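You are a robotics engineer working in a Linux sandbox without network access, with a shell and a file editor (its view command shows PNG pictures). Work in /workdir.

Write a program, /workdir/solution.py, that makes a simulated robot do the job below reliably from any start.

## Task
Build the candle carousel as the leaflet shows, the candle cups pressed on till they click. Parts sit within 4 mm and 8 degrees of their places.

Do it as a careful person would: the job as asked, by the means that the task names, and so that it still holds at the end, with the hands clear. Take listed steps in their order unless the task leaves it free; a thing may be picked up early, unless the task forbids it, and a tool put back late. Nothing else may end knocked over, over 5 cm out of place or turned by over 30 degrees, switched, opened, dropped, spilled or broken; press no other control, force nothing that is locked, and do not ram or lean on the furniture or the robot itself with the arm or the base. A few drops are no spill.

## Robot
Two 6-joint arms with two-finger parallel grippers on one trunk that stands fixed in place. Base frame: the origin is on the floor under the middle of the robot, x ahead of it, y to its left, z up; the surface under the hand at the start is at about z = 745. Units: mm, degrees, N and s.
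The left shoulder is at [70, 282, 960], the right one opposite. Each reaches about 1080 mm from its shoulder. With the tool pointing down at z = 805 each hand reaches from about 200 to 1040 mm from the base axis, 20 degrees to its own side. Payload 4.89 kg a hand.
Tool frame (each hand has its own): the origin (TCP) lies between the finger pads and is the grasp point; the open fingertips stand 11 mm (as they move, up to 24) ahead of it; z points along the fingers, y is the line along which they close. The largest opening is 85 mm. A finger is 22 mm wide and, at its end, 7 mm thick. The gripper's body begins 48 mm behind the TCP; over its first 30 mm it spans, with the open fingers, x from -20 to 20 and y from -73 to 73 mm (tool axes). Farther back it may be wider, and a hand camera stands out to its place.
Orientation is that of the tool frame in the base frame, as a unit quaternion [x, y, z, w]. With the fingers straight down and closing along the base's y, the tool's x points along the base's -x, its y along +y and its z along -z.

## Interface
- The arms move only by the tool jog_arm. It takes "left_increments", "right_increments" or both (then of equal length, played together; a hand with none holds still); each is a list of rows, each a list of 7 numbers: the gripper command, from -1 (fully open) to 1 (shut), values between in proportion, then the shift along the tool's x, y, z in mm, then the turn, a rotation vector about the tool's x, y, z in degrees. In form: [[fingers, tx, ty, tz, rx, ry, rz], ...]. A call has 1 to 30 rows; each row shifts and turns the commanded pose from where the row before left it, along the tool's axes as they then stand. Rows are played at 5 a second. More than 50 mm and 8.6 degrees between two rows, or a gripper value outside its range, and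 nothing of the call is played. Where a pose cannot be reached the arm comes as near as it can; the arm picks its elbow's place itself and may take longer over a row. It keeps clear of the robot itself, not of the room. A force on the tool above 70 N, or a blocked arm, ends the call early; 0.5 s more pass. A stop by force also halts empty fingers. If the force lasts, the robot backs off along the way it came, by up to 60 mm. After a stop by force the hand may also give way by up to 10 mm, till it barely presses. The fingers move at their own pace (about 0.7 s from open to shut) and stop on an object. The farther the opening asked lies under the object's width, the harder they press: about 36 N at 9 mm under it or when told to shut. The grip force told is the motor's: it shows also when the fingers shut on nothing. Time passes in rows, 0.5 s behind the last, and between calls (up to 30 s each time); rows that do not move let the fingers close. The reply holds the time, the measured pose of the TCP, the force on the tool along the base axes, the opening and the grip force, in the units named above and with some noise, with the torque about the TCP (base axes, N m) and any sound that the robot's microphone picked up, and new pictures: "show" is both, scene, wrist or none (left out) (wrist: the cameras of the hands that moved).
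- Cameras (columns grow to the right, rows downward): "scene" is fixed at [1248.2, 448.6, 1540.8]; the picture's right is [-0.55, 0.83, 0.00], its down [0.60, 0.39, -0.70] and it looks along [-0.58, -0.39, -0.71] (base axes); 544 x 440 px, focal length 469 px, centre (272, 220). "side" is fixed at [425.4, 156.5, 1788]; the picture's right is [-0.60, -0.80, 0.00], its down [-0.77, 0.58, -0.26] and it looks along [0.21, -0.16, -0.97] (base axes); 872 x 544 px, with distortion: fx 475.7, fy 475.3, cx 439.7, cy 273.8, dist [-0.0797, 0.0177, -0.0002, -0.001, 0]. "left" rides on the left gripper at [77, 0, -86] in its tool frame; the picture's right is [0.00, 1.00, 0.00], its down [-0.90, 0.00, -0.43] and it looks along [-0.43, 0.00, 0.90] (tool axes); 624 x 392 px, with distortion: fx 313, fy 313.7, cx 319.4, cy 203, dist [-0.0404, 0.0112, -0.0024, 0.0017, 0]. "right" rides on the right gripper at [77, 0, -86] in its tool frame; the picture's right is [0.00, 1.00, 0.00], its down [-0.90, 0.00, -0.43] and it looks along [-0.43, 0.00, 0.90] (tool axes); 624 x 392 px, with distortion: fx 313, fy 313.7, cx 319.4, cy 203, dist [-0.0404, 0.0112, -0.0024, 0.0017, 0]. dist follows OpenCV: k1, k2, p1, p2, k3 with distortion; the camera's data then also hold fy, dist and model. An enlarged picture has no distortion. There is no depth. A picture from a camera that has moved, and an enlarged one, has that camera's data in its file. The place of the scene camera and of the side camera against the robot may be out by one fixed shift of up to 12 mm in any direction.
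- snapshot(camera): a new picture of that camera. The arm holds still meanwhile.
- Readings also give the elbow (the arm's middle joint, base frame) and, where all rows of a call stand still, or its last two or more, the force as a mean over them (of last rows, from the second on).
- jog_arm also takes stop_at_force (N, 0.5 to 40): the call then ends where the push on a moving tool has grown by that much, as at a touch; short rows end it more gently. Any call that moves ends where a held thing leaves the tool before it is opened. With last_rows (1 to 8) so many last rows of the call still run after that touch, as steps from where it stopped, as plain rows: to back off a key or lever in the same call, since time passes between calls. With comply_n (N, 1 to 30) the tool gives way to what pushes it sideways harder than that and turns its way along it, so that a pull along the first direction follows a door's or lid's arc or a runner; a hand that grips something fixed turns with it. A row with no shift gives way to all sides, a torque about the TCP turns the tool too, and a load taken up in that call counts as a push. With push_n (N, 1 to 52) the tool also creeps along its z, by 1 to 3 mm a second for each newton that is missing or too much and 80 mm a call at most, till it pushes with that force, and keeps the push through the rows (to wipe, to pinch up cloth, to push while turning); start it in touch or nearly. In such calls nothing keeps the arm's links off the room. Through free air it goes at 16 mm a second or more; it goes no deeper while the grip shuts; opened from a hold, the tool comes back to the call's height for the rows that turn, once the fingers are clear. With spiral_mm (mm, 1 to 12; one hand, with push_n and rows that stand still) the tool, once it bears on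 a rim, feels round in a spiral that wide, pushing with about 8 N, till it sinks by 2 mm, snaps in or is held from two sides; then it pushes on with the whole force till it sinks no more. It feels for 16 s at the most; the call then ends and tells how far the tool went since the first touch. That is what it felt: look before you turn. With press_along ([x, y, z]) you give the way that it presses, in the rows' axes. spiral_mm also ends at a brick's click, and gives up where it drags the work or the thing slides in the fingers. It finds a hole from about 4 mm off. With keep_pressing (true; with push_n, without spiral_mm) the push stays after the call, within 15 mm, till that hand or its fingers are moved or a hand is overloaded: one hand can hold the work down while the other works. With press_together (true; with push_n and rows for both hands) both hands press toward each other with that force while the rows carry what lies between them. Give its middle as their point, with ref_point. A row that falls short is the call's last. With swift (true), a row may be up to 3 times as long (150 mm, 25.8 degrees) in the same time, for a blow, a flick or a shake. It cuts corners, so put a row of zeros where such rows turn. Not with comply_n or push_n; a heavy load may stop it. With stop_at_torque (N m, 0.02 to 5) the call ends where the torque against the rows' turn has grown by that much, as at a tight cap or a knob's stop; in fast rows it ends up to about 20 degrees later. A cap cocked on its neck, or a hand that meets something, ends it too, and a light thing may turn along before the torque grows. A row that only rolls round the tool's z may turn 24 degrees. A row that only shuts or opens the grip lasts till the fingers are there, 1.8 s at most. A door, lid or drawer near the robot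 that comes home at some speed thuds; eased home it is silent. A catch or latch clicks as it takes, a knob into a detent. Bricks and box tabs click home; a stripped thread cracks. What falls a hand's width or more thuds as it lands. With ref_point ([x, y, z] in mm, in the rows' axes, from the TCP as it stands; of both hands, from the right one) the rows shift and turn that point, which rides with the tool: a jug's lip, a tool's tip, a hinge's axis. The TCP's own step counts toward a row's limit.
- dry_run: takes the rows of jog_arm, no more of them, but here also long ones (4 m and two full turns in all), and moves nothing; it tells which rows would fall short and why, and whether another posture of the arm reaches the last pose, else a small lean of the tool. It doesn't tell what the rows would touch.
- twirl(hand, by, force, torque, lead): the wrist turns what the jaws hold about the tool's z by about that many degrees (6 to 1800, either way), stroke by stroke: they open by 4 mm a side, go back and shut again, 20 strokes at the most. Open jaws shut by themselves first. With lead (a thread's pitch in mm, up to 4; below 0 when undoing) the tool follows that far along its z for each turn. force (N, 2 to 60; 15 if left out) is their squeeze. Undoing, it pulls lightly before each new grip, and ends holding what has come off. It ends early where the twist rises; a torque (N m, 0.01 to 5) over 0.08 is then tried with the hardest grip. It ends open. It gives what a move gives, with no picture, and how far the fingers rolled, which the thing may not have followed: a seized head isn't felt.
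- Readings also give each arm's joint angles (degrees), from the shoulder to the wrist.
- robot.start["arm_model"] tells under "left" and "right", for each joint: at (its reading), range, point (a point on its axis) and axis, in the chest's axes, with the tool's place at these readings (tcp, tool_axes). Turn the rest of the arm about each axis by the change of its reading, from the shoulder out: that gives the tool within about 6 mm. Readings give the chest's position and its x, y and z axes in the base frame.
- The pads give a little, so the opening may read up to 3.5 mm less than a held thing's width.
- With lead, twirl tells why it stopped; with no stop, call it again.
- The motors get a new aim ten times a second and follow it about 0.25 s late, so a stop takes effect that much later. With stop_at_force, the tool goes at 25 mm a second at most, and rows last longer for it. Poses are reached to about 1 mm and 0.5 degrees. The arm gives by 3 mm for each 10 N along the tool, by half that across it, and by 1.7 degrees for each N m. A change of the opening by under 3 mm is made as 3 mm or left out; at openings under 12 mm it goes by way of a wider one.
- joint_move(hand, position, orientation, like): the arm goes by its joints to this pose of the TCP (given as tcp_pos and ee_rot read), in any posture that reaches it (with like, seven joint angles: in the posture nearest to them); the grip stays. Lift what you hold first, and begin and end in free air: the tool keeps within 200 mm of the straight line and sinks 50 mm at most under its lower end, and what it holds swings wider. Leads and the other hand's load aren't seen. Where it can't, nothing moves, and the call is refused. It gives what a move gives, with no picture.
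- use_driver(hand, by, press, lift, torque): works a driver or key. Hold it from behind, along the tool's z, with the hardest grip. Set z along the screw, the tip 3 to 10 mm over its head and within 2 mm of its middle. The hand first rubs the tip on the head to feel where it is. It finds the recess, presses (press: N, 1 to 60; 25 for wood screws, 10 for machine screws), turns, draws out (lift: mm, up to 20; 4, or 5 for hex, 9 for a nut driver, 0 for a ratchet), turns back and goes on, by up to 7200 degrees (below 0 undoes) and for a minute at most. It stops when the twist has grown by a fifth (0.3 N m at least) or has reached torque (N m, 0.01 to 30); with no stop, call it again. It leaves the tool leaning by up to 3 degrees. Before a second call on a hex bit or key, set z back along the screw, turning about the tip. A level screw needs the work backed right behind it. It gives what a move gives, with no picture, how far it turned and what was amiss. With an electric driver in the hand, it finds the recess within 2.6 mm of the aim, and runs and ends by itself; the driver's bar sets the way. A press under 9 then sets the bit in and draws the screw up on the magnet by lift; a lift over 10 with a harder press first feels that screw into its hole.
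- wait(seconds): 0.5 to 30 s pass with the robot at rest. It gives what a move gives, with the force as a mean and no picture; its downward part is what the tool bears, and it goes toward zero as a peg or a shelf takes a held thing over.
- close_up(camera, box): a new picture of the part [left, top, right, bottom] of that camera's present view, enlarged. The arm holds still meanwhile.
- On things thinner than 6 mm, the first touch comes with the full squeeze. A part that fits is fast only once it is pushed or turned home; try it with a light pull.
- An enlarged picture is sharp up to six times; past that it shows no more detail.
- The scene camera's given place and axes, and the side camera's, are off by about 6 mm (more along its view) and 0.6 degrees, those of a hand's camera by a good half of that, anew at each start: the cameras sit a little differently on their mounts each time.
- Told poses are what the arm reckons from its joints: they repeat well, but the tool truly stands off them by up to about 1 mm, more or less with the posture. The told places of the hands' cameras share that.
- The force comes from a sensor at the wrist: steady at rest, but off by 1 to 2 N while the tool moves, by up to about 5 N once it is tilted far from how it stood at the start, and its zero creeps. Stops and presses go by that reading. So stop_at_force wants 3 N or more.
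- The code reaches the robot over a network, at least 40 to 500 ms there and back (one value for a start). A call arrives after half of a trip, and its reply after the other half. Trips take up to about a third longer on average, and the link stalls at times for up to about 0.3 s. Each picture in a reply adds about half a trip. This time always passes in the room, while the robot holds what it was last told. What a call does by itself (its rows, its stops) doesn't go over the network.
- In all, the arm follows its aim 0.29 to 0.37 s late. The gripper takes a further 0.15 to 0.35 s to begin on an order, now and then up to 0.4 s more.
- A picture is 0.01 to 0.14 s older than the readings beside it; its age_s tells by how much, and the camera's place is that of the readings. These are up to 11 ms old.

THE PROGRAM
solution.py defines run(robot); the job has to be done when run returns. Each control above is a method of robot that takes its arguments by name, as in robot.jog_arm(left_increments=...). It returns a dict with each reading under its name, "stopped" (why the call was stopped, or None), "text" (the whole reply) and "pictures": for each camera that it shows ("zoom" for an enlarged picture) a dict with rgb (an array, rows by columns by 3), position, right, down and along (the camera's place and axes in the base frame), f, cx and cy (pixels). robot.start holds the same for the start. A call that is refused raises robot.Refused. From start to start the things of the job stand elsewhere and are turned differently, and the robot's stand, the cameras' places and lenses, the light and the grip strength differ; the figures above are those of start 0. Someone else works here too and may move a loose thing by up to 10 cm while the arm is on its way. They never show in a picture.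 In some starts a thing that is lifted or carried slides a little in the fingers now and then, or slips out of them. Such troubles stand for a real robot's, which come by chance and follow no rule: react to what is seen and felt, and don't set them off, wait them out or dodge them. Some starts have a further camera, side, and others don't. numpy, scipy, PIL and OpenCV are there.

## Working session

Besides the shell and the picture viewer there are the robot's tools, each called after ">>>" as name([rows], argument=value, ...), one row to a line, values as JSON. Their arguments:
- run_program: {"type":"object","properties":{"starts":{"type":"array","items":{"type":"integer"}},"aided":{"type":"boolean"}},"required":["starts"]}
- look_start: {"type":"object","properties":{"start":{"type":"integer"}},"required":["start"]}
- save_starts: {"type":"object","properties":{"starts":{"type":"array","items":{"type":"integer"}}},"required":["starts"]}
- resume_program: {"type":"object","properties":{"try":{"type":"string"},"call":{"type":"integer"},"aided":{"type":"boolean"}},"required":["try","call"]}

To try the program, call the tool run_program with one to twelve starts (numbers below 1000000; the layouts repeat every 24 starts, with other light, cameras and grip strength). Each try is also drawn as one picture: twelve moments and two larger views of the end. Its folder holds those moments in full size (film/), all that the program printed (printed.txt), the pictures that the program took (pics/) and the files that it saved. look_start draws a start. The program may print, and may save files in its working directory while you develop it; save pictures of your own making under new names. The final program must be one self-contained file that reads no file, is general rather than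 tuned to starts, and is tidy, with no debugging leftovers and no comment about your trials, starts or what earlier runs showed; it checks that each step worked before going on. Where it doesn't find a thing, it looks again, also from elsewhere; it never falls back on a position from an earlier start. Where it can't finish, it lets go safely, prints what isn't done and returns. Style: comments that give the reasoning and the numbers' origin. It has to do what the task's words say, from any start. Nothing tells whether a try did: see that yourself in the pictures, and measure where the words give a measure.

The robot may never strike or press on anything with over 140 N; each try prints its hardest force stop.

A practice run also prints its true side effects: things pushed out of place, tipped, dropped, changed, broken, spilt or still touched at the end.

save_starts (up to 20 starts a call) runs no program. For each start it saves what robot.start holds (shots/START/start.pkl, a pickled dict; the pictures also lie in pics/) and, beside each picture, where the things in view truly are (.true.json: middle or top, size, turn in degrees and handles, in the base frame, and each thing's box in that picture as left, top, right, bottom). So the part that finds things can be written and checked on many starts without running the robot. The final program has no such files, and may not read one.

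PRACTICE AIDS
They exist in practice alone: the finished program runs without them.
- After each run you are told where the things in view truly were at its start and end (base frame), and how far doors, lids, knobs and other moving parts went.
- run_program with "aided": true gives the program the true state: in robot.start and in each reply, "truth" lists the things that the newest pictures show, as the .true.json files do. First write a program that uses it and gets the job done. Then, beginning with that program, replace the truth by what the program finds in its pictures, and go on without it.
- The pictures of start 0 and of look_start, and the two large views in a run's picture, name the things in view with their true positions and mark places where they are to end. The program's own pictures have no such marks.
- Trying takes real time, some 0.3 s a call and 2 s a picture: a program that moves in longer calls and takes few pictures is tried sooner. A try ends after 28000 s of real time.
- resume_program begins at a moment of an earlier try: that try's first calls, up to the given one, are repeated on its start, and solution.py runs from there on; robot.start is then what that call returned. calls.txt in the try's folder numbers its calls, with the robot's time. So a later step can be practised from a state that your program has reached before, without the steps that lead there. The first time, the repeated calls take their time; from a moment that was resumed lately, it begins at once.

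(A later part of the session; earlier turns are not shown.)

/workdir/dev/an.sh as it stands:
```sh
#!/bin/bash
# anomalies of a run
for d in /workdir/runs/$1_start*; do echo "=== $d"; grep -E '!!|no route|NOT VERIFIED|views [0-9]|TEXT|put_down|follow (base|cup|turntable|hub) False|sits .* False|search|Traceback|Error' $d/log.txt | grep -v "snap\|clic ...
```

```bash
cd /workdir && dev/an.sh 031 200 60 | head -120; grep -h "END" runs/031_start*/log.txt | head -20
```

```text
=== /workdir/runs/031_start1344
  325   66  > put_down d015 call 167
  425   70   follow base False [0. 0. 0. 0. 0. 0.] yaw 0 d026
  425   70   !! Setback the base is not as it was
  434   71    follow base False [0. 0. 0. 0. 0. 0.] yaw 0 d027
 1056  148  > put_down d085 call 578
 1405  239  END real 2369 MB 395
=== /workdir/runs/031_start1351
  397   62   follow base False [0. 0. 0. 0. 0. 0.] yaw -0 d021
  397   62   !! Setback the base is not as it was
  408   62    follow base False [0. 0. 0. 0. 0. 0.] yaw -0 d022
 1090  142  > put_down d079 call 558
 1456  233   sits candle False [-4.4 -2.6 -0.8][-2.8  5.  -0.2]
 1484  237  END real 2453 MB 381
=== /workdir/runs/031_start1353
  591   93  > put_down d040 call 329
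 1313  229  END real 2304 MB 411
=== /workdir/runs/031_start1355
  356   68  > put_down d015 call 171
  720  106   > search candle
  867  116   > search candle
 1009  130   > search candle
 1097  137   > search candle
 1630  213  > put_down d107 call 906
 1811  265  END real 2617 MB 424
=== /workdir/runs/031_start1357
  982  115  > put_down d066 call 485
 1291  161  > put_down d091 call 629
 1410  177  > put_down d103 call 685
 1628  233  END real 2542 MB 390
=== /workdir/runs/031_start1359
  622   93  > put_down d040 call 325
  667   95  > put_down d046 call 347
 1045  140  > put_down d081 call 548
 1281  182  > put_down d101 call 662
 1528  248  END real 2571 MB 381
=== /workdir/runs/031_start1360
  605   87  > put_down d040 call 327
  662  100  > put_down d045 call 349
 1406  232  END real 2216 MB 424
=== /workdir/runs/031_start1361
 1391  174  > put_down d090 call 635
 1597  231  END real 2534 MB 380
=== /workdir/runs/031_start1364
  230   54      TEXT stopped in row 13 (left hand): the held thing left the tool; the commanded pose is now the measured one
  232   54   !! Setback a cup has slipped out of the fingers
  253   57   !! Setback a cup is no longer where it was
  456  264   !! Setback a cup lay where no grasp gets at it
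  794  298  > put_down d052 call 389
  834  300  > put_down d058 call 410
  915  314   > search candle
 1141  343   !! Setback a candle lay where no grasp gets at it
 1189  369   !! Setback a candle lay where no grasp gets at it
 1231  392   !! Setback a candle lay where no grasp gets at it
 1276  415   !! Setback a candle lay where no grasp gets at it
 1346  431   !! Setback a candle lay where no grasp gets at it
 1382  443   !! Setback a candle is no longer where it was
 1407  452   > search candle
 1527  469   > search candle
 1646  486   > search candle
 1786  508   !! Setback a candle lay where no grasp gets at it
 1818  518   > search candle
 1908  544   !! Setback a candle lay where no grasp gets at it
 1952  566   !! Setback a candle lay where no grasp gets at it
 1996  589   !! Setback a candle lay where no grasp gets at it
 2044  613   !! Setback a candle lay where no grasp gets at it
 2065  613  END real 3103 MB 435
=== /workdir/runs/031_start1365
  736  107  > put_down d057 call 429
 1092  163  > put_down d093 call 632
 1202  180  > put_down d103 call 685
 1204  181      TEXT stopped in row 8 (left hand): the held thing left the tool; the commanded pose is now the measured one
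 1205  181   !! Setback a vane has slipped out of the fingers
 1231  186   !! Setback the fingers have not shut squarely on a vane
 1390  238  END real 2402 MB 394
 1405  239  END real 2369 MB 395
 1484  237  END real 2453 MB 381
 1313  229  END real 2304 MB 411
 1811  265  END real 2617 MB 424
 1628  233  END real 2542 MB 390
 1528  248  END real 2571 MB 381
 1406  232  END real 2216 MB 424
 1597  231  END real 2534 MB 380
 2065  613  END real 3103 MB 435
 1390  238  END real 2402 MB 394
```

```bash
cd /workdir && wc -l src/*.py && cat dev/trace.py | head -150 && cat dev/dumps.py
```

```text
    96 src/a_base.py
   157 src/b_shapes.py
   109 src/c_parts.py
   182 src/d_vision.py
   247 src/e_arm.py
   257 src/f_room.py
   106 src/g_layout.py
   271 src/h_find.py
   356 src/i_plan.py
   344 src/j_bench.py
   338 src/k_job.py
  2463 total
# ---- development tracing (not part of the final program)
import pickle, time, traceback, resource
np.set_printoptions(precision=1,suppress=True,linewidth=200)
LOG=open('log.txt','w');T0=time.time();CLOCK=[0];DEPTH=[0];NV=[0]
def log(*a): print('%5.0f %4.0f'%(CLOCK[0],time.process_time()),' '*DEPTH[0],*a,file=LOG,flush=True)
def P(t): return f"{t[:3,3]}{np.degrees(rotvec(t))}"
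def D(a,b): return offset(a,b)*[1,1,1,57.3,57.3,57.3]
def N(p): return f"{p.kind}{p.centre.round().astype(int)}t{angle_between(p.pose[:3,2],Z):.0f}"
def packv(v): return dict(jpg=cv2.imencode('.jpg',v.rgb,[cv2.IMWRITE_JPEG_QUALITY,95])[1],camera=v.camera,told=v.told,f=v.f,centre=v.centre,tool=v.tool,tint=v.tint,opening=getattr(v,'opening',0),held=getattr(v,'held',None))
def state(job):
    r=job.room;ix={id(p):k for k,p in enumerate(r.parts)}
    return dict(mat=r.mat,leaflet=r.leaflet.corners,clutter=r.clutter,parts=[(p.kind,p.pose,ix.get(id(p.parent)),p.seat) for p in r.parts],
        arms=[dict(name=a.name,at=a.at,aim=a.aim,mount=a.mount,bias=a.bias,tint=a.tint,opening=a.opening,asked=a.asked,ready=a in job.ready,active=a is job.active,way_out=a.way_out,
        held=a.held and (a.held[0].kind,a.held[1],a.grasp.width,a.grasp.opening,a.held[0].pose)) for a in job.arms],regrasp=bool(job.active and job.active.held and job.active.held[0].regrasp))
def dump(tag,job,views=(),**k):
    NV[0]+=1;pickle.dump(dict(tag=tag,state=state(job),views=[packv(v) for v in views],**k),open('d%03d_%s.pkl'%(NV[0],tag),'wb'));return 'd%03d'%NV[0]
def patch(cls,name):
    def deco(f):
        old=getattr(cls,name)
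        def new(*a,**k): return f(old,*a,**k)
        setattr(cls,name,new)
    return deco
def nest(cls,name,desc=lambda *a,**k:''):
    @patch(cls,name)
    def _(old,*a,**k):
        log('>',name,desc(*a,**k));DEPTH[0]+=1
        try: return old(*a,**k)
        except (Setback,Impasse) as e:
            if not getattr(e,'told',0): e.told=1;log('!!',type(e).__name__,e)
            raise
        finally: DEPTH[0]-=1
NCALL=[0]
@patch(Arm,'read')
def _(old,a,reply):
    old(a,reply);CLOCK[0]=reply.get('clock',0)
    extra=[l[:110] for l in a.text.split('\n') if not l.startswith(('left_','right_','chest','clock','left joints','right joints','stops so','hardest','head pan')) and l.strip() and 'as was asked' not in l]
    if extra and CLOCK[0]>0: log('   TEXT',' / '.join(extra))
@patch(Arm,'look')
def _(old,a,points=None):
    v=old(a,points);v.opening=a.opening;v.held=a.held and (a.held[0].kind,a.held[1]);return v
@patch(Arm,'creep')
def _(old,a,goal,force=8.,step=5.):
    r=old(a,goal,force,step)
    if not r or step<5: log('creep',force,r,'off',D(a.at,goal),'F',a.force,'w',a.opening)
    return r
@patch(Arm,'go')
def _(old,a,goal,step=40.,**k):
    r=old(a,goal,step,**k)
    if step<5 and not k: log('go',r,'off',D(a.at,goal)[:3],'F',a.force,'w',a.opening)
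    return r
@patch(Bench,'travel')
def _(old,j,arm,goal,opening=None):
    r=old(j,arm,goal,opening)
    if not r: log('no route',arm.name,P(arm.aim),'->',P(goal),dump('route',j,goal=goal,opening=opening))
    return r
@patch(Bench,'views_of')
def _(old,j,arm,points,count,*a,**k):
    r=old(j,arm,points,count,*a,**k)
    if len(r)<count: log('views',len(r),'of',count)
    return r
@patch(Bench,'calibrate')
def _(old,j,arm):
    old(j,arm);log('calibrated',arm.name,arm in j.ready,P(arm.mount),'bias',arm.bias,'base',P(j.base.pose))
@patch(Bench,'review')
def _(old,j,views,low,high,doubted=None):
    before={p:(N(p),p.pose) for p in j.loose()};d=dump('review',j,views,low=low,high=high,doubted=doubted and j.room.parts.index(doubted));old(j,views,low,high,doubted)
    log('review',d,len(views),'gone',[v[0] for p,v in before.items() if p not in j.room.parts],'new',[N(p) for p in j.room.parts if p not in before and not p.parent and p is not j.base],
        'moved',[(N(p),D(p.pose,v[1]).round().tolist()) for p,v in before.items() if p in j.room.parts and np.max(np.abs(D(p.pose,v[1]))/[1,1,1,2,2,2])>2.5],'missing',j.missing())
@patch(Bench,'follow')
def _(old,j,thing,views,reach=3.):
    t=thing.pose;r=old(j,thing,views,reach)
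    log('follow',thing.kind,r,D(thing.pose,t),'yaw %.0f'%heading((inv(j.base.pose)@thing.pose)[:3,0]),'' if r else dump('follow',j,views,thing=j.room.parts.index(thing)));return r
_sits=Bench.sits
def sits_(kind,t,seat):
    r=_sits(kind,t,seat)
    if norm(t[:3,3]-seat[:3,3])<15: log('sits',kind,r,P(inv(seat)@t))
    return r
Bench.sits=staticmethod(sits_)
@patch(Job,'check_hold')
def _(old,j,arm,*a):
    h=arm.held[1];v=old(j,arm,*a);w=View.__new__(View);w.__dict__={**v.__dict__,'blockers':v.blockers[:1]};p=arm.held[0]
    log('hold',D(arm.held[1],h),'sup %.2f'%support(p.shape,v.tool@arm.held[1],[w],slack=.35),'w',arm.opening,dump('hold',j,[v],was=h));return v
_plan=plan_move
def plan_move(room,part,options,handicaps,targets,*more):
    t=time.process_time();r=_plan(room,part,options,handicaps,targets,*more)
    if r:
        g=r[1].grasp;log('plan',N(part),r[0].name,'ROUGH'*g.rough,'close',inv(g.hold)[:3,1],'dir',inv(g.hold)[:3,2],'cost %.1f'%g.cost,'tip',move(inv(g.hold),[0,0,fingertip(g.width)]),'w %.1f'%g.width,g.opening,'tilts %.0f %.0f'%tuple(angle_between(s.tool[:3,2],-Z) for s in r[1:]),'target',r[2].target,'of',len(targets),'%.1fs'%(time.process_time()-t))
    else: log('NO PLAN',N(part),len(targets),'%.1fs'%(time.process_time()-t))
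    return r
_shove=plan_shove
def plan_shove(room,arms,part,random):
    t=time.process_time();p=_shove(room,arms,part,random)
    log('shove plan',p and (p[0].name,move(p[1],fingertip(0)*Z)-part.centre,p[1][:3,2],p[3]),'%.1fs'%(time.process_time()-t));return p
_rsu=right_side_up
def right_side_up(t,views,blockers):
    r=_rsu(t,views,blockers)
    if np.dot(r[:3,2],t[:3,2])<0: log('flip',t[:3,3],'to tilt %.0f'%angle_between(r[:3,2],Z))
    return r
nest(Job,'fetch',lambda j,k:k+' '+dump('fetch',j)+' call %d'%NCALL[0]);nest(Job,'insert',lambda j,a:a.name+' '+dump('insert',j)+' call %d'%NCALL[0]);nest(Job,'put_down',lambda j,a:dump('put',j)+' call %d'%NCALL[0])
nest(Job,'shove',lambda j,p:N(p)+' '+dump('shove',j));nest(Job,'recover',lambda j,s:str(s));nest(Bench,'inspect');nest(Bench,'search',lambda j,k:k);nest(Bench,'scan',lambda j,p,r,d=None:f'{p} {r}');nest(Bench,'get_bearings');nest(Bench,'find_base');nest(Job,'finish')
@patch(Bench,'verify')
def _(old,j,part):
    r=old(j,part);log('verified' if r else 'NOT VERIFIED',N(part));return r
class Counting:
    def __init__(s,r): s.r=r;s.start=r.start;s.Refused=r.Refused
    def __getattr__(s,k):
        f=getattr(s.r,k)
        def g(*a,**kw): NCALL[0]+=1;return f(*a,**kw)
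        return g
_run=run
def run(robot):
    pickle.dump({k:v for k,v in robot.start.items() if k in ('arm_model','chest position','chest axes')},open('start.pkl','wb'))
    try: _run(Counting(robot))
    except Exception: log(traceback.format_exc());print(traceback.format_exc()[-600:])
    log('END real %.0f'%(time.time()-T0),'MB',resource.getrusage(resource.RUSAGE_SELF).ru_maxrss//1024)
from lib import *
from fake import Fake
def N(p): return f"{p.kind}{p.centre.round().astype(int)}t{angle_between(p.pose[:3,2],Z):.0f}"
def P(t): return f"{t[:3,3].round(1)}{np.degrees(rotvec(t)).round(1)}"
def DD(a,b): return (offset(a,b)*[1,1,1,57.3,57.3,57.3]).round(1)
def rundir(run): return sorted(glob.glob(f'/workdir/runs/{run}' if '_' in str(run) else f'/workdir/runs/*_start{run}'))[-1]
def unview(d):
    c=d['told'];rgb=cv2.imdecode(d['jpg'],1)
    v=View(dict(rgb=rgb,position=c[:3,3],right=c[:3,0],down=c[:3,1],along=c[:3,2],f=d['f'],cx=d['centre'][0],cy=d['centre'][1]));v.camera=d['camera'];v.tool=d['tool'];v.tint=d['tint']
    v.blockers=[(fingers(round(d['opening'])),v.tool)]+([(SHAPES[d['held'][0]],v.tool@d['held'][1])] if d['held'] else []);return v
def ld(run,n):
    """-> job, views, dump"""
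    rd=rundir(run);D=pickle.load(open(glob.glob(f'{rd}/d{n:03d}_*.pkl')[0],'rb'));S=D['state'];s=int(rd.split('start')[-1].split('_')[0])
    j=Job.__new__(Job);r=Fake(s%24)
    if os.path.exists(rd+'/start.pkl'): r.start.update(pickle.load(open(rd+'/start.pkl','rb')))
    j.arms=[Arm(r,h) for h in ('left','right')];j.room=room=Room(j.arms,S['mat']);j.random=np.random.default_rng(2)
    room.leaflet=hull('white',S['leaflet'],50);room.clutter=S['clutter']
    room.parts=[Thing(k,getshape(k),t) for k,t,_,_ in S['parts']]
    for p,(_,_,par,seat) in zip(room.parts,S['parts']): p.parent=None if par is None else room.parts[par];p.seat=seat
    j.base=room.base=room.parts[0];j.ready=[];j.active=None
    for a,d in zip(j.arms,S['arms']):
        for k in ('at','aim','mount','bias','tint','opening','asked','way_out'): setattr(a,k,d[k])
        r.r[a.name+'_tcp_pos']=a.aim[:3,3]-a.bias;r.r[a.name+'_ee_rot']=Rotation.from_matrix(a.aim[:3,:3]).as_quat();r.r[a.name+'_grip_width']=a.opening
        if d['ready']: j.ready.append(a)
        if d['active']: j.active=a
        tw=heading(room.mat[:3,3]-a.kin.shoulder)*.3;a.rest=shift(a.kin.shoulder*[1,1,0]+ring(370,tw,1080))@leaning(0,0,tw) if d['active'] else a.at
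        if d['held']: k,h,w,o,t=d['held'];a.held=(Thing(k,SHAPES[k],t),h);a.grasp=Grasp(h,w,o);a.held[0].regrasp=S['regrasp']
    return j,[unview(v) for v in D['views']],D
def show(j,views,out,items=None,cols=2,k=1,raw=False):
    ims=[]
    for v in views:
        if raw: ims.append(overlay(v,[],k=k));continue
        its=items if items is not None else j.room.blockers()
        im=overlay(v,its,blockers=(),k=k)
        ims.append(im)
    while len(ims)%cols: ims.append(np.zeros_like(ims[0]))
    h,w=ims[0].shape[:2];ims=[cv2.resize(i,(w,h)) for i in ims]
    cv2.imwrite('/workdir/tmp/'+out,np.vstack([np.hstack(ims[i:i+cols]) for i in range(0,len(ims),cols)]))
```

```bash
cd /workdir && cat src/i_plan.py
```

```text
# ---------------------------------------------------------------------------------------------
# Choosing a grasp that serves both to take a part and to put it somewhere.
# ---------------------------------------------------------------------------------------------

# The turns about its z axis that leave a part as it was; round parts are tried every 15 degrees.
SPINS = {kind: np.arange(0, 360, {**PEG_PERIOD, "vane": 360}.get(kind, 15)) for kind in KIT}
# The widest stretch of a round part that the pads can get at: its diameter, and from and to which height.
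BANDS = {"cup": (21, 7.5, 21), "spindle": (5, 30, 137), "turntable": (18, 6, 23), "tree": (21.8, 12, 20),
         "candle": (13.8, 1, 46), "hub": (19.8, 6, 23.5), "finial": (18, 0.7, 11)}
# Where else a part may be taken, the best place first.
OTHER_HEIGHTS = {"spindle": (10, 50, 125), "tree": (4, 30), "candle": (3, 44)}
BITE_SPOTS = {kind: np.outer([(low + high) / 2, *OTHER_HEIGHTS.get(kind, ())], Z)
              for kind, (_, low, high) in BANDS.items()}
BITE_SPOTS["vane"] = np.array([(0, 0, 7.5), (22, 0, 8), (48, 0, 8)])
STEEPEST = 80.0  # the tool's greatest tilt from upright; beyond it the wrist comes down to the table


class Grasp:
    """hold: the part's pose in the tool's frame. Grasps of a family differ only in where the pads lie."""

    def __init__(self, hold, width, opening, cost=0.0, family=0, rough=False):
        self.hold, self.width, self.opening, self.cost, self.family = hold, width, opening, cost, family
        self.pitch, self.rough = angle_between(hold[:3, 2], -Z), rough
        # Shut farther than this, the fingers are empty. The pads give by 3.5 mm; in a rough grasp a part may twist.
        self.narrowest = min(width - 3.7, 5.0 if rough else np.inf)


def grip_sites(kind):
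    """Rows (frame with y along the line of closing, width, the points that pads can bear on, pitches)."""
    if kind == "vane":  # The block's sides; its ends, with one fingertip just short of the blade; its top and bottom.
        return [(shift(7.5 * Z) @ turn(X, roll) @ turn(Z, yaw + side), width,
                 np.array(corners(np.arange(-x, x + 1), [0], np.arange(-z, z + 1))), range(-180, 180, 15))
                for roll, yaw, width, x, z in ((0, 0, 11.1, 7, 7), (0, 90, 15.1, 5, 7), (90, 0, 15, 7, 5))
                for side in (0, 180)]
    width, low, high = BANDS[kind]
    line = np.array(corners([0], [0], np.arange(low, high + 0.1)))
    if kind not in PEG_PERIOD:
        return [(np.eye(4), width, line, range(-90, 91, 15))]
    # A disc is taken by its boss, or by its 6 mm rim if it lies upside down.
    rim = np.array(corners(np.arange(-2, 3), [0], np.arange(-6, 7)))
    return [(np.eye(4), width, line, range(-45, 46, 15)),
            *((shift([40, 0, 3]) @ turn(Y, 90) @ turn(Z, side), 6, rim, [0]) for side in (-90, 90))]


def pad_places(points, width, patch, rot):
    """A few ways to lay the pads on a patch at one pitch, as (shift in the tool's frame, cost).

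    The cost falls as the pads cover more. Besides the best way, there are those that
    give up some of it to keep the fingertips back from whatever the part lies on.
    """
    tip, patch, points = fingertip(width), move(rot, patch), move(rot, points)
    shifts = np.array(corners(np.arange(-10 - patch[:, 0].max(), 10 - patch[:, 0].min()), [0],
                              tip - np.arange(patch[:, 2].min() + 2, patch[:, 2].max() + 12)))
    shifts = shifts[::len(shifts) // 1500 + 1]
    x, _, z = (patch + shifts[:, None]).transpose(2, 0, 1)
    covered = np.clip(np.minimum.reduce([11 - np.abs(x), tip - 0.5 - z, z - tip + 38]) / 3, 0, 1)
    size = covered.sum(1) ** (0.5 if len(patch) > 120 else 1)
    costs = 24 / np.clip(size, 1, 22) + 0.04 * np.abs(np.sum(covered * x, 1) / (covered.sum(1) + 1e-6))
    # Nothing that stands out beyond the patch may lie under a pad, and nothing may reach the palm.
    proud = points[np.abs(np.abs(points[:, 1]) - width / 2 - 8.5) < 8]
    x, _, z = (proud + shifts[:, None]).transpose(2, 0, 1)
    costs[np.any((np.abs(x) < 12) & (z < tip + 1), 1) | (size < 4.5)] = np.inf
    x, _, z = (points[::5] + shifts[:, None]).transpose(2, 0, 1)
    costs[np.any((np.abs(x) < 26) & (z < -40), 1)] = np.inf
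    ahead = [side for side in move(rot, [X, -X, Z, -Z]) if side[2] > 0.1]
    # To stand up a part whose band is under 15 mm long, the fingers have to clear both its side and its foot.
    if len(patch) < 15 and abs(rot[2, 2]) < 0.6:
        ahead += list(move(rot, [np.sign(rot[2, 0]) * X * share - Z for share in (0, 1)]))
    chosen = {int(np.argmin(costs - weight * shifts @ side))
              for side in ahead for weight in (0.01, 0.12, 0.25, 0.45, 0.65, 1)}
    return [(shifts[k], costs[k]) for k in sorted(chosen) if np.isfinite(costs[k])]


@functools.lru_cache(None)
def grasps(kind):
    """All grasps of a kind of part. At no pitch the fingers come straight down on it."""
    shape, found, family = SHAPES[kind], [], 0
    for frame, width, patch, pitches in grip_sites(kind):
        for pitch, spin in itertools.product(pitches, range(0, PEG_PERIOD.get(kind, 15), 15)):
            family += 1
            rot, own = turn(Y, 180 + pitch), inv(frame) @ turn(Z, spin)
            steep = 0.4 * min(abs(pitch) / 45, 1.5) ** 2
            for at, cost in pad_places(move(own, shape.points), width, patch, rot):
                hold = shift(at) @ rot @ own
                for opening in (round(width + 13), round(width + 7)):
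                    if gripper(opening).distance(move(hold, shape.points)).min() > 1:
                        unseen = 0.6 * (move(hold, shape.middle)[0] > 18)  # A blade under the camera is out of view.
                        found.append(Grasp(hold, width, opening, cost + steep + unseen, family))
    return found


def crowding(gaps, least=TIGHTEST):
    """The cost of working with so little room."""
    return np.where(gaps < least, np.inf, np.maximum(5.5 - gaps, 0) ** 2 / 10)


def bites(points, places):
    """For each place (x, z) of the fingertips: the least and the greatest y of the points between the pads,
    and how far the hold is from square, as the tangent of the friction angle that it needs.

    That angle is the slant of the line between the two contacts, or of a face that the rim of a pad comes down on.
    """
    x, y, z = points.T
    depth = np.minimum(11 - np.abs(x - places[:, :1]), places[:, 1:] - z)
    sides, contacts, slopes = [], [], []
    for sign in (-1, 1):
        inner, actual, outer = (np.where(depth > margin, sign * y, -99).max(1) for margin in (2, 0, -1.5))
        near = (depth > 0) & (sign * y > actual[:, None] - 0.7)
        contacts.append([[np.where(near, way * v, -99).max(1) for way in (1, -1)] for v in (x, z)])
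        sides.append(sign * actual)
        slopes.append((outer - inner) / 3.5)
    apart = np.maximum(-(np.array(contacts[0]) + np.array(contacts[1])[:, ::-1]).min(1), 0)
    width = sides[1] - sides[0]
    return *sides, np.where(width > 1, np.maximum(norm(apart.T) / np.maximum(width, 1), np.max(slopes, 0)), np.inf)


def rough_grasps(room, arm, part, random):
    """Grasps that take a part as it lies, by whatever corners the hand can get at. They serve only to move it."""
    toward, spots = heading(part.centre - arm.kin.shoulder), BITE_SPOTS[part.kind]
    points = move(part.pose, part.shape.points[::len(part.shape.points) // 1200 + 1])
    places = np.array(corners(np.arange(-8, 9, 4), np.arange(-2, 9, 2)))
    rows, tools = [], []
    for family, ((aside, tilt), yaw, spot) in enumerate(itertools.product(
            [(0, 0), *corners(range(0, 360, 45), (13, 27)), (0, 42)], range(0, 180, 15), spots)):
        frame = shift(move(part.pose, spot)) @ leaning(toward + aside, tilt, yaw + random.uniform(0, 15))
        local = move(inv(frame), points)
        low, high, slant = bites(local[np.abs(local[:, 0]) < 21], places)
        for k in np.flatnonzero((slant < 0.62) & (high - low < 36)):
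            width = high[k] - low[k]
            tip = frame @ shift([places[k, 0], (low[k] + high[k]) / 2, places[k, 1] - fingertip(width)])
            cost = 4 + 4 * slant[k] + 0.05 * abs(places[k, 0]) + 0.15 * (8 - places[k, 1]) + norm(spot - spots[0]) / 15
            for side, slack in itertools.product((0, 180), (12, 6)):
                tools.append(tip @ turn(Z, side))
                rows.append((width, 2 * np.ceil((width + slack) / 2), cost, 2 * family + side // 180))
    widths, openings, costs, families = np.reshape(rows, (-1, 4)).T
    tools, gaps = np.reshape(tools, (-1, 4, 4)), (openings - widths) / 2
    near = np.vstack([move(thing.pose, thing.shape.points) for thing in room.things(part)])
    near = near[norm(near - part.centre) < 70][::3]
    good = room.elbow_room(arm, tools) > MARGIN
    for opening in np.unique(openings):
        for some in np.array_split(np.flatnonzero(good & (openings == opening)), 10):
            hand = fingers(int(opening))
            to_ground = room.ground.nearest(move_each(tools[some], hand.points[::3]), 6) + GROUND_GRACE
            to_things = hand.nearest(move_each(inv(tools[some]), np.vstack([near, points[::6]])), 6)
            gaps[some] = np.min([gaps[some], to_ground, to_things], 0)
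    totals = np.where(good, costs + crowding(gaps), np.inf)
    order = np.argsort(totals)[:np.isfinite(totals).sum()]
    best = order[np.sort(np.unique(families[order], return_index=True)[1])][:200]
    return [Grasp(inv(tools[k]) @ part.pose, widths[k], int(openings[k]), costs[k], -1 - families[k], rough=True)
            for k in best]


def squared(kind, hold, planned, width):
    """What has become of a rough hold: the pads' distance tells whether the part has twisted to lie flat on them."""
    closing, centre = hold[1, :3], move(hold, BITE_SPOTS[kind][0])
    frame, flat, *_ = min(grip_sites(kind),
                          key=lambda site: angle_between(site[0][:3, 1], closing) + 20 * abs(site[1] - width))
    if abs(width - planned) < abs(width - flat):
        return hold
    face = frame[:3, 1] if kind == "vane" else closing * [1, 1, 0]
    return shift(centre * [1, 0, 1]) @ swing(hold[:3, :3] @ face, Y) @ shift(-centre) @ hold


def strain(room, arm, tools):
    """What tool poses cost. An upright tool, a bent elbow and a wrist near its middle leave room for corrections."""
    q = arm.kin.solve(tools)[0]
    costs = (0.3 * (angle_between(tools[:, :3, 2], -Z) / 45) ** 2 + np.maximum(35 - q[:, 2], 0) / 20
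             + np.maximum(np.abs(q[:, 4] - 90) - 50, 0) / 12
             + 0.3 * np.abs(q[:, 5]) / 180 + np.maximum(np.abs(q[:, 5]) - 160, 0) / 10)
    return np.where(room.elbow_room(arm, tools) > MARGIN, costs + arm.shyness(tools), np.inf)


class Stance:
    """A tool pose with a part at a target, and the straight moves from there into free air, loaded and open."""

    def __init__(self, grasp, target, tool, lift, retreat):
        self.grasp, self.target, self.tool, self.lift, self.retreat = grasp, target, tool, lift, retreat

    def allows(self, room, arm, tool):
        """Whether a corrected pose is near enough to do without new planning. It isn't once the part has slid.

        Each degree moves the forearm by 5 mm, so its room is checked again.
        """
        change = offset(tool, self.tool)
        return norm(change[:3]) < 5 and np.degrees(norm(change[3:])) < 5 and room.elbow_room(arm, tool[None])[0] > 6


class Stances:
    """For each grasp, the tool poses that have a part at any of some targets, and their costs.

    Costs start from what is quick to tell and only rise, so the slow tests are run on the cheapest alone.
    """

    def __init__(self, room, arm, part, options, targets, penalties=0.0, drop=0.0, least=TIGHTEST):
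        """drop: from how high over the mat the part may be let go, where a finger would be under it."""
        self.room, self.arm, self.part, self.options, self.least = room, arm, part, options, least
        self.spins = len(SPINS[part.kind])
        # A part that has fallen into the carousel may have to come out from under a disc.
        self.slants = (0, 0.6, 2.5) if targets[0] is part.pose and room.from_axis(part.centre) < 110 else (0,)
        self.poses = np.array([t @ turn(Z, a) for t in targets for a in SPINS[part.kind]])
        self.hands = inv([grasp.hold for grasp in options])
        size = len(options), len(self.poses)
        self.raised, self.gaps, self.costs = np.zeros(size), np.full(size, -99.0), np.full(size, np.inf)
        for g, grasp in enumerate(options):
            ks = np.flatnonzero(angle_between(self.poses[:, :3, :3] @ self.hands[g, :3, 2], -Z) < STEEPEST)
            outline = move_each(self.tools(g, ks), gripper(grasp.opening).corners)
            lowest = outline[..., 2].min(1) - room.mat[2, 3]
            self.raised[g, ks] = up = np.clip(2 - lowest, 0, drop)
            # Nor may the hand hang below the table's edge, where its camera would see nothing.
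            gaps = np.minimum(room.ground.nearest(outline + up[:, None, None] * Z, 6), lowest + up + MAT_THICKNESS)
            self.gaps[g, ks] = np.minimum(gaps + GROUND_GRACE, (grasp.opening - grasp.width) / 2)
        pairs = np.argwhere(self.gaps >= least)
        for batch in np.array_split(pairs, len(pairs) // 5000 + 1):  # All at once, they may take a gigabyte.
            self.costs[tuple(batch.T)] = strain(room, arm, self.tools(*batch.T))
        self.costs += np.repeat(np.broadcast_to(penalties, len(targets)), self.spins) + self.raised / 4
        self.totals = self.costs + crowding(self.gaps, least)
        self.tested, self.found = np.zeros(size, bool), {}

    def tools(self, g, k):
        """The tool's poses with grasps g and the part at poses k."""
        tools = self.poses[k] @ self.hands[g]
        tools[..., 2, 3] += self.raised[g, k]
        return tools

    def settle(self, g):
        """The cheapest stance with one grasp if it has passed all tests; else runs the next test and gives None."""
        room, arm, part, grasp = self.room, self.arm, self.part, self.options[g]
        k = int(self.totals[g].argmin())
        if (g, k) in self.found:
            return self.found[g, k]
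        others = room.things(part)
        if not self.tested[g, k]:
            untested = np.isfinite(self.totals[g]) & ~self.tested[g]
            some = [i for i in np.argsort(self.totals[g]) if untested[i]][:10]
            self.tested[g, some] = True
            gap = room.gaps(arm, self.tools(g, some), grasp.opening, things=others)
        else:
            some, tool = k, self.tools(g, k)
            there = Thing(part.kind, part.shape, tool @ grasp.hold)
            touching = [thing for thing in others if there.touches(thing)]
            gap, outward = -99.0, unit((there.centre - room.base.centre) * [1, 1, 0])
            for slant in self.slants:
                if gap < self.least:
                    lift, gap = room.shaft(arm, tool, unit(Z + slant * outward), grasp.width, others,
                                           (part, grasp.hold), touching, self.least)
            retreat, open_gap = None, -99.0
            # Open fingers leave in the plane of their pads: as steeply as that allows, or else backward.
            for way, things in ((unit(Z - tool[2, 1] * tool[:3, 1]), others + [there]), (-tool[:3, 2], others)):
                if gap >= self.least > open_gap:
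                    retreat, open_gap = room.shaft(arm, tool, way, grasp.opening, things, least=self.least)
            gap = min(gap, open_gap)
            self.found[g, k] = Stance(grasp, k // self.spins, tool, lift, retreat)
        self.gaps[g, some] = np.minimum(self.gaps[g, some], gap)
        self.totals[g] = self.costs[g] + crowding(self.gaps[g], self.least)
        return None


def cheapest(ends, limit=np.inf):
    """The cost and the stances of the best grasp for all these ends of a move, or None if it is over the limit."""
    options = ends[0].options
    own, families = np.array([g.cost for g in options]), np.array([g.family for g in options])
    weary = np.zeros(len(options))
    for _ in range(700):
        totals = own + sum(end.totals.min(1) for end in ends)
        g = int(np.argmin(np.where(totals < limit, totals + weary, np.inf)))
        if not totals[g] < limit:
            break
        stances = list(itertools.takewhile(bool, (end.settle(g) for end in ends)))
        if len(stances) == len(ends):
            return totals[g], stances
        # A grasp that holds up is tested to the end. Like grasps fail alike, so other families get a turn first.
        weary[families == families[g]] += 0.03
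        weary[g] = max(weary[g] - 0.15, -0.5)
    return None


def plan_move(room, part, options, handicaps, *targets):
    """(arm, stance for taking, stance for putting) to get a part to one of the targets, or None."""
    best, limit = None, np.inf
    for arm, handicap in sorted(handicaps.items(), key=lambda item: item[1]):
        hopeful = np.isfinite(Stances(room, arm, part, options, [part.pose]).totals).any(1)
        some = list(itertools.compress(options, hopeful))
        result = some and cheapest([Stances(room, arm, part, some, [part.pose]),
                                    Stances(room, arm, part, some, *targets)], limit - handicap)
        if result:
            best, limit = (arm, *result[1]), result[0] + handicap
    return best


def lay_bys(room, part, rests, random):
    """Poses in which to put a part down on free spots of the mat for a new grasp, and their costs.

    The costs have some noise, so that a second go at a part doesn't repeat the first.
    """
    grid = move(room.mat, corners(np.arange(-120, 81, 20), np.arange(-380, 381, 20), [0]))
    taken = np.vstack([move(thing.pose, thing.shape.points[::7]) for thing in room.things(part)])
    free = np.array([norm(taken[:, :2] - spot[:2]).min() for spot in grid])
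    away = room.from_axis(grid)
    costs = (np.maximum(60 - free, 0) / 15 + np.abs(away - 220) / 200 + norm(grid - part.centre) / 250
             + np.maximum(150 - room.from_edge(grid), 0) / 40)
    footprint = norm(move(rests[0], part.shape.corners - part.shape.middle)[:, :2]).max()
    costs[(free < footprint + 8) | (away < 150)] = np.inf
    spots, poses, penalties = [], [], []
    while np.isfinite(costs).any() and len(spots) < 8:
        spots.append((grid[costs.argmin()], costs.min()))
        costs[norm(grid - spots[-1][0]) < 70] = np.inf
    for (spot, cost), (rank, rest) in itertools.product(spots, enumerate(rests)):
        lowest = move(rest, part.shape.corners)[:, 2].min()
        lying = shift(-move(rest, part.shape.middle) * [1, 1, 0] - lowest * Z) @ rest
        for yaw in np.arange(0, 360, 30) if part.kind in (*PEG_PERIOD, "vane") or rest[2, 2] < 1 else [0]:
            t = shift(spot) @ turn(Z, yaw) @ lying
            # The next grasp comes from the top, which had best lean toward the robot. A vane's leans to its left.
            top = np.cross(Z, t[:3, 0]) if part.kind == "vane" else t[:3, 2]
            poses.append(t)
            penalties.append(cost + 0.7 * rank + 1 + np.dot(top[:2], unit(spot[:2])) + random.uniform(0, 0.5))
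    return poses, penalties


def shove_merit(room, part, points, stroke):
    """The room that a part gains by a stroke, less what stands in its way. 2 mm up, it is clear of what bears it."""
    slid = points + 2 * Z + np.linspace(0, 1, 9)[:, None, None] * stroke
    gaps = [thing.shape.nearest(move(inv(thing.pose), slid), 20) for thing in room.things(part)]
    gaps = np.min([*gaps, room.leaflet.nearest(slid, 20), room.ground.nearest(slid, 20) + 18], 0)
    end = part.centre + stroke
    freedom = np.minimum([room.from_axis(end), room.from_edge(end), *room.leaflet.distance(end[None])], [130, 120, 80])
    return gaps[-1] + 4 * min(gaps.min() - min(gaps[0], 0), 0) + freedom.sum() / 3


def plan_shove(room, arms, part, random):
    """(arm, tool pose, way in, stroke) for the shut fingertips to push a part toward open ground, or None."""
    others, points = room.things(part), move(part.pose, part.shape.points[::len(part.shape.points) // 500 + 1])
    taken = np.vstack([move(thing.pose, thing.shape.points[::3]) for thing in others])
    taken = taken[norm(taken - part.centre) < part.shape.radius + 110]
    strokes = [ring(length, a) for length, a in corners((20, 35, 50), range(0, 360, 20))]
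    strokes.sort(key=lambda stroke: random.uniform(0, 5) - shove_merit(room, part, points, stroke))
    for stroke, arm in itertools.product(strokes[:30], arms):
        ahead = (points - part.centre) @ unit(stroke)
        back = points[np.argmin(ahead + norm(points - part.centre - np.outer(ahead, unit(stroke))))]
        # Hands at random, upright or leaning, with their tips just behind the part and deep enough to catch it.
        draws = random.uniform((8, 0, 0, -10, 0), (18, 6, 360, 55, 360), (300, 5))
        tools = np.array([shift(back - behind * unit(stroke) - deep * Z) @ leaning(azimuth, max(tilt, 0), yaw)
                          for behind, deep, azimuth, tilt, yaw in draws]) @ shift(-fingertip(0) * Z)
        tools = tools[np.argsort(tools[:, 2, 3] * 0.2 + tools[:, 2, 2])]
        for share, near in ((0, np.vstack([taken, points])), (1, taken), (0.5, taken)):
            moved = shift(share * stroke) @ tools
            free = fingers(0).nearest(move_each(inv(moved), near), 2) > TIGHTEST
            tools = tools[free & (room.elbow_room(arm, moved) > MARGIN)]
        for tool in tools[:12]:
            path = np.array([shift(share * stroke) @ tool for share in np.linspace(0, 1, 11)])
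            if room.gaps(arm, path, 0, things=others).min() >= TIGHTEST:
                way, gap = room.shaft(arm, tool, -tool[:3, 2], 0, room.things())
                if gap >= TIGHTEST:
                    return arm, tool, way, stroke
    return None
```

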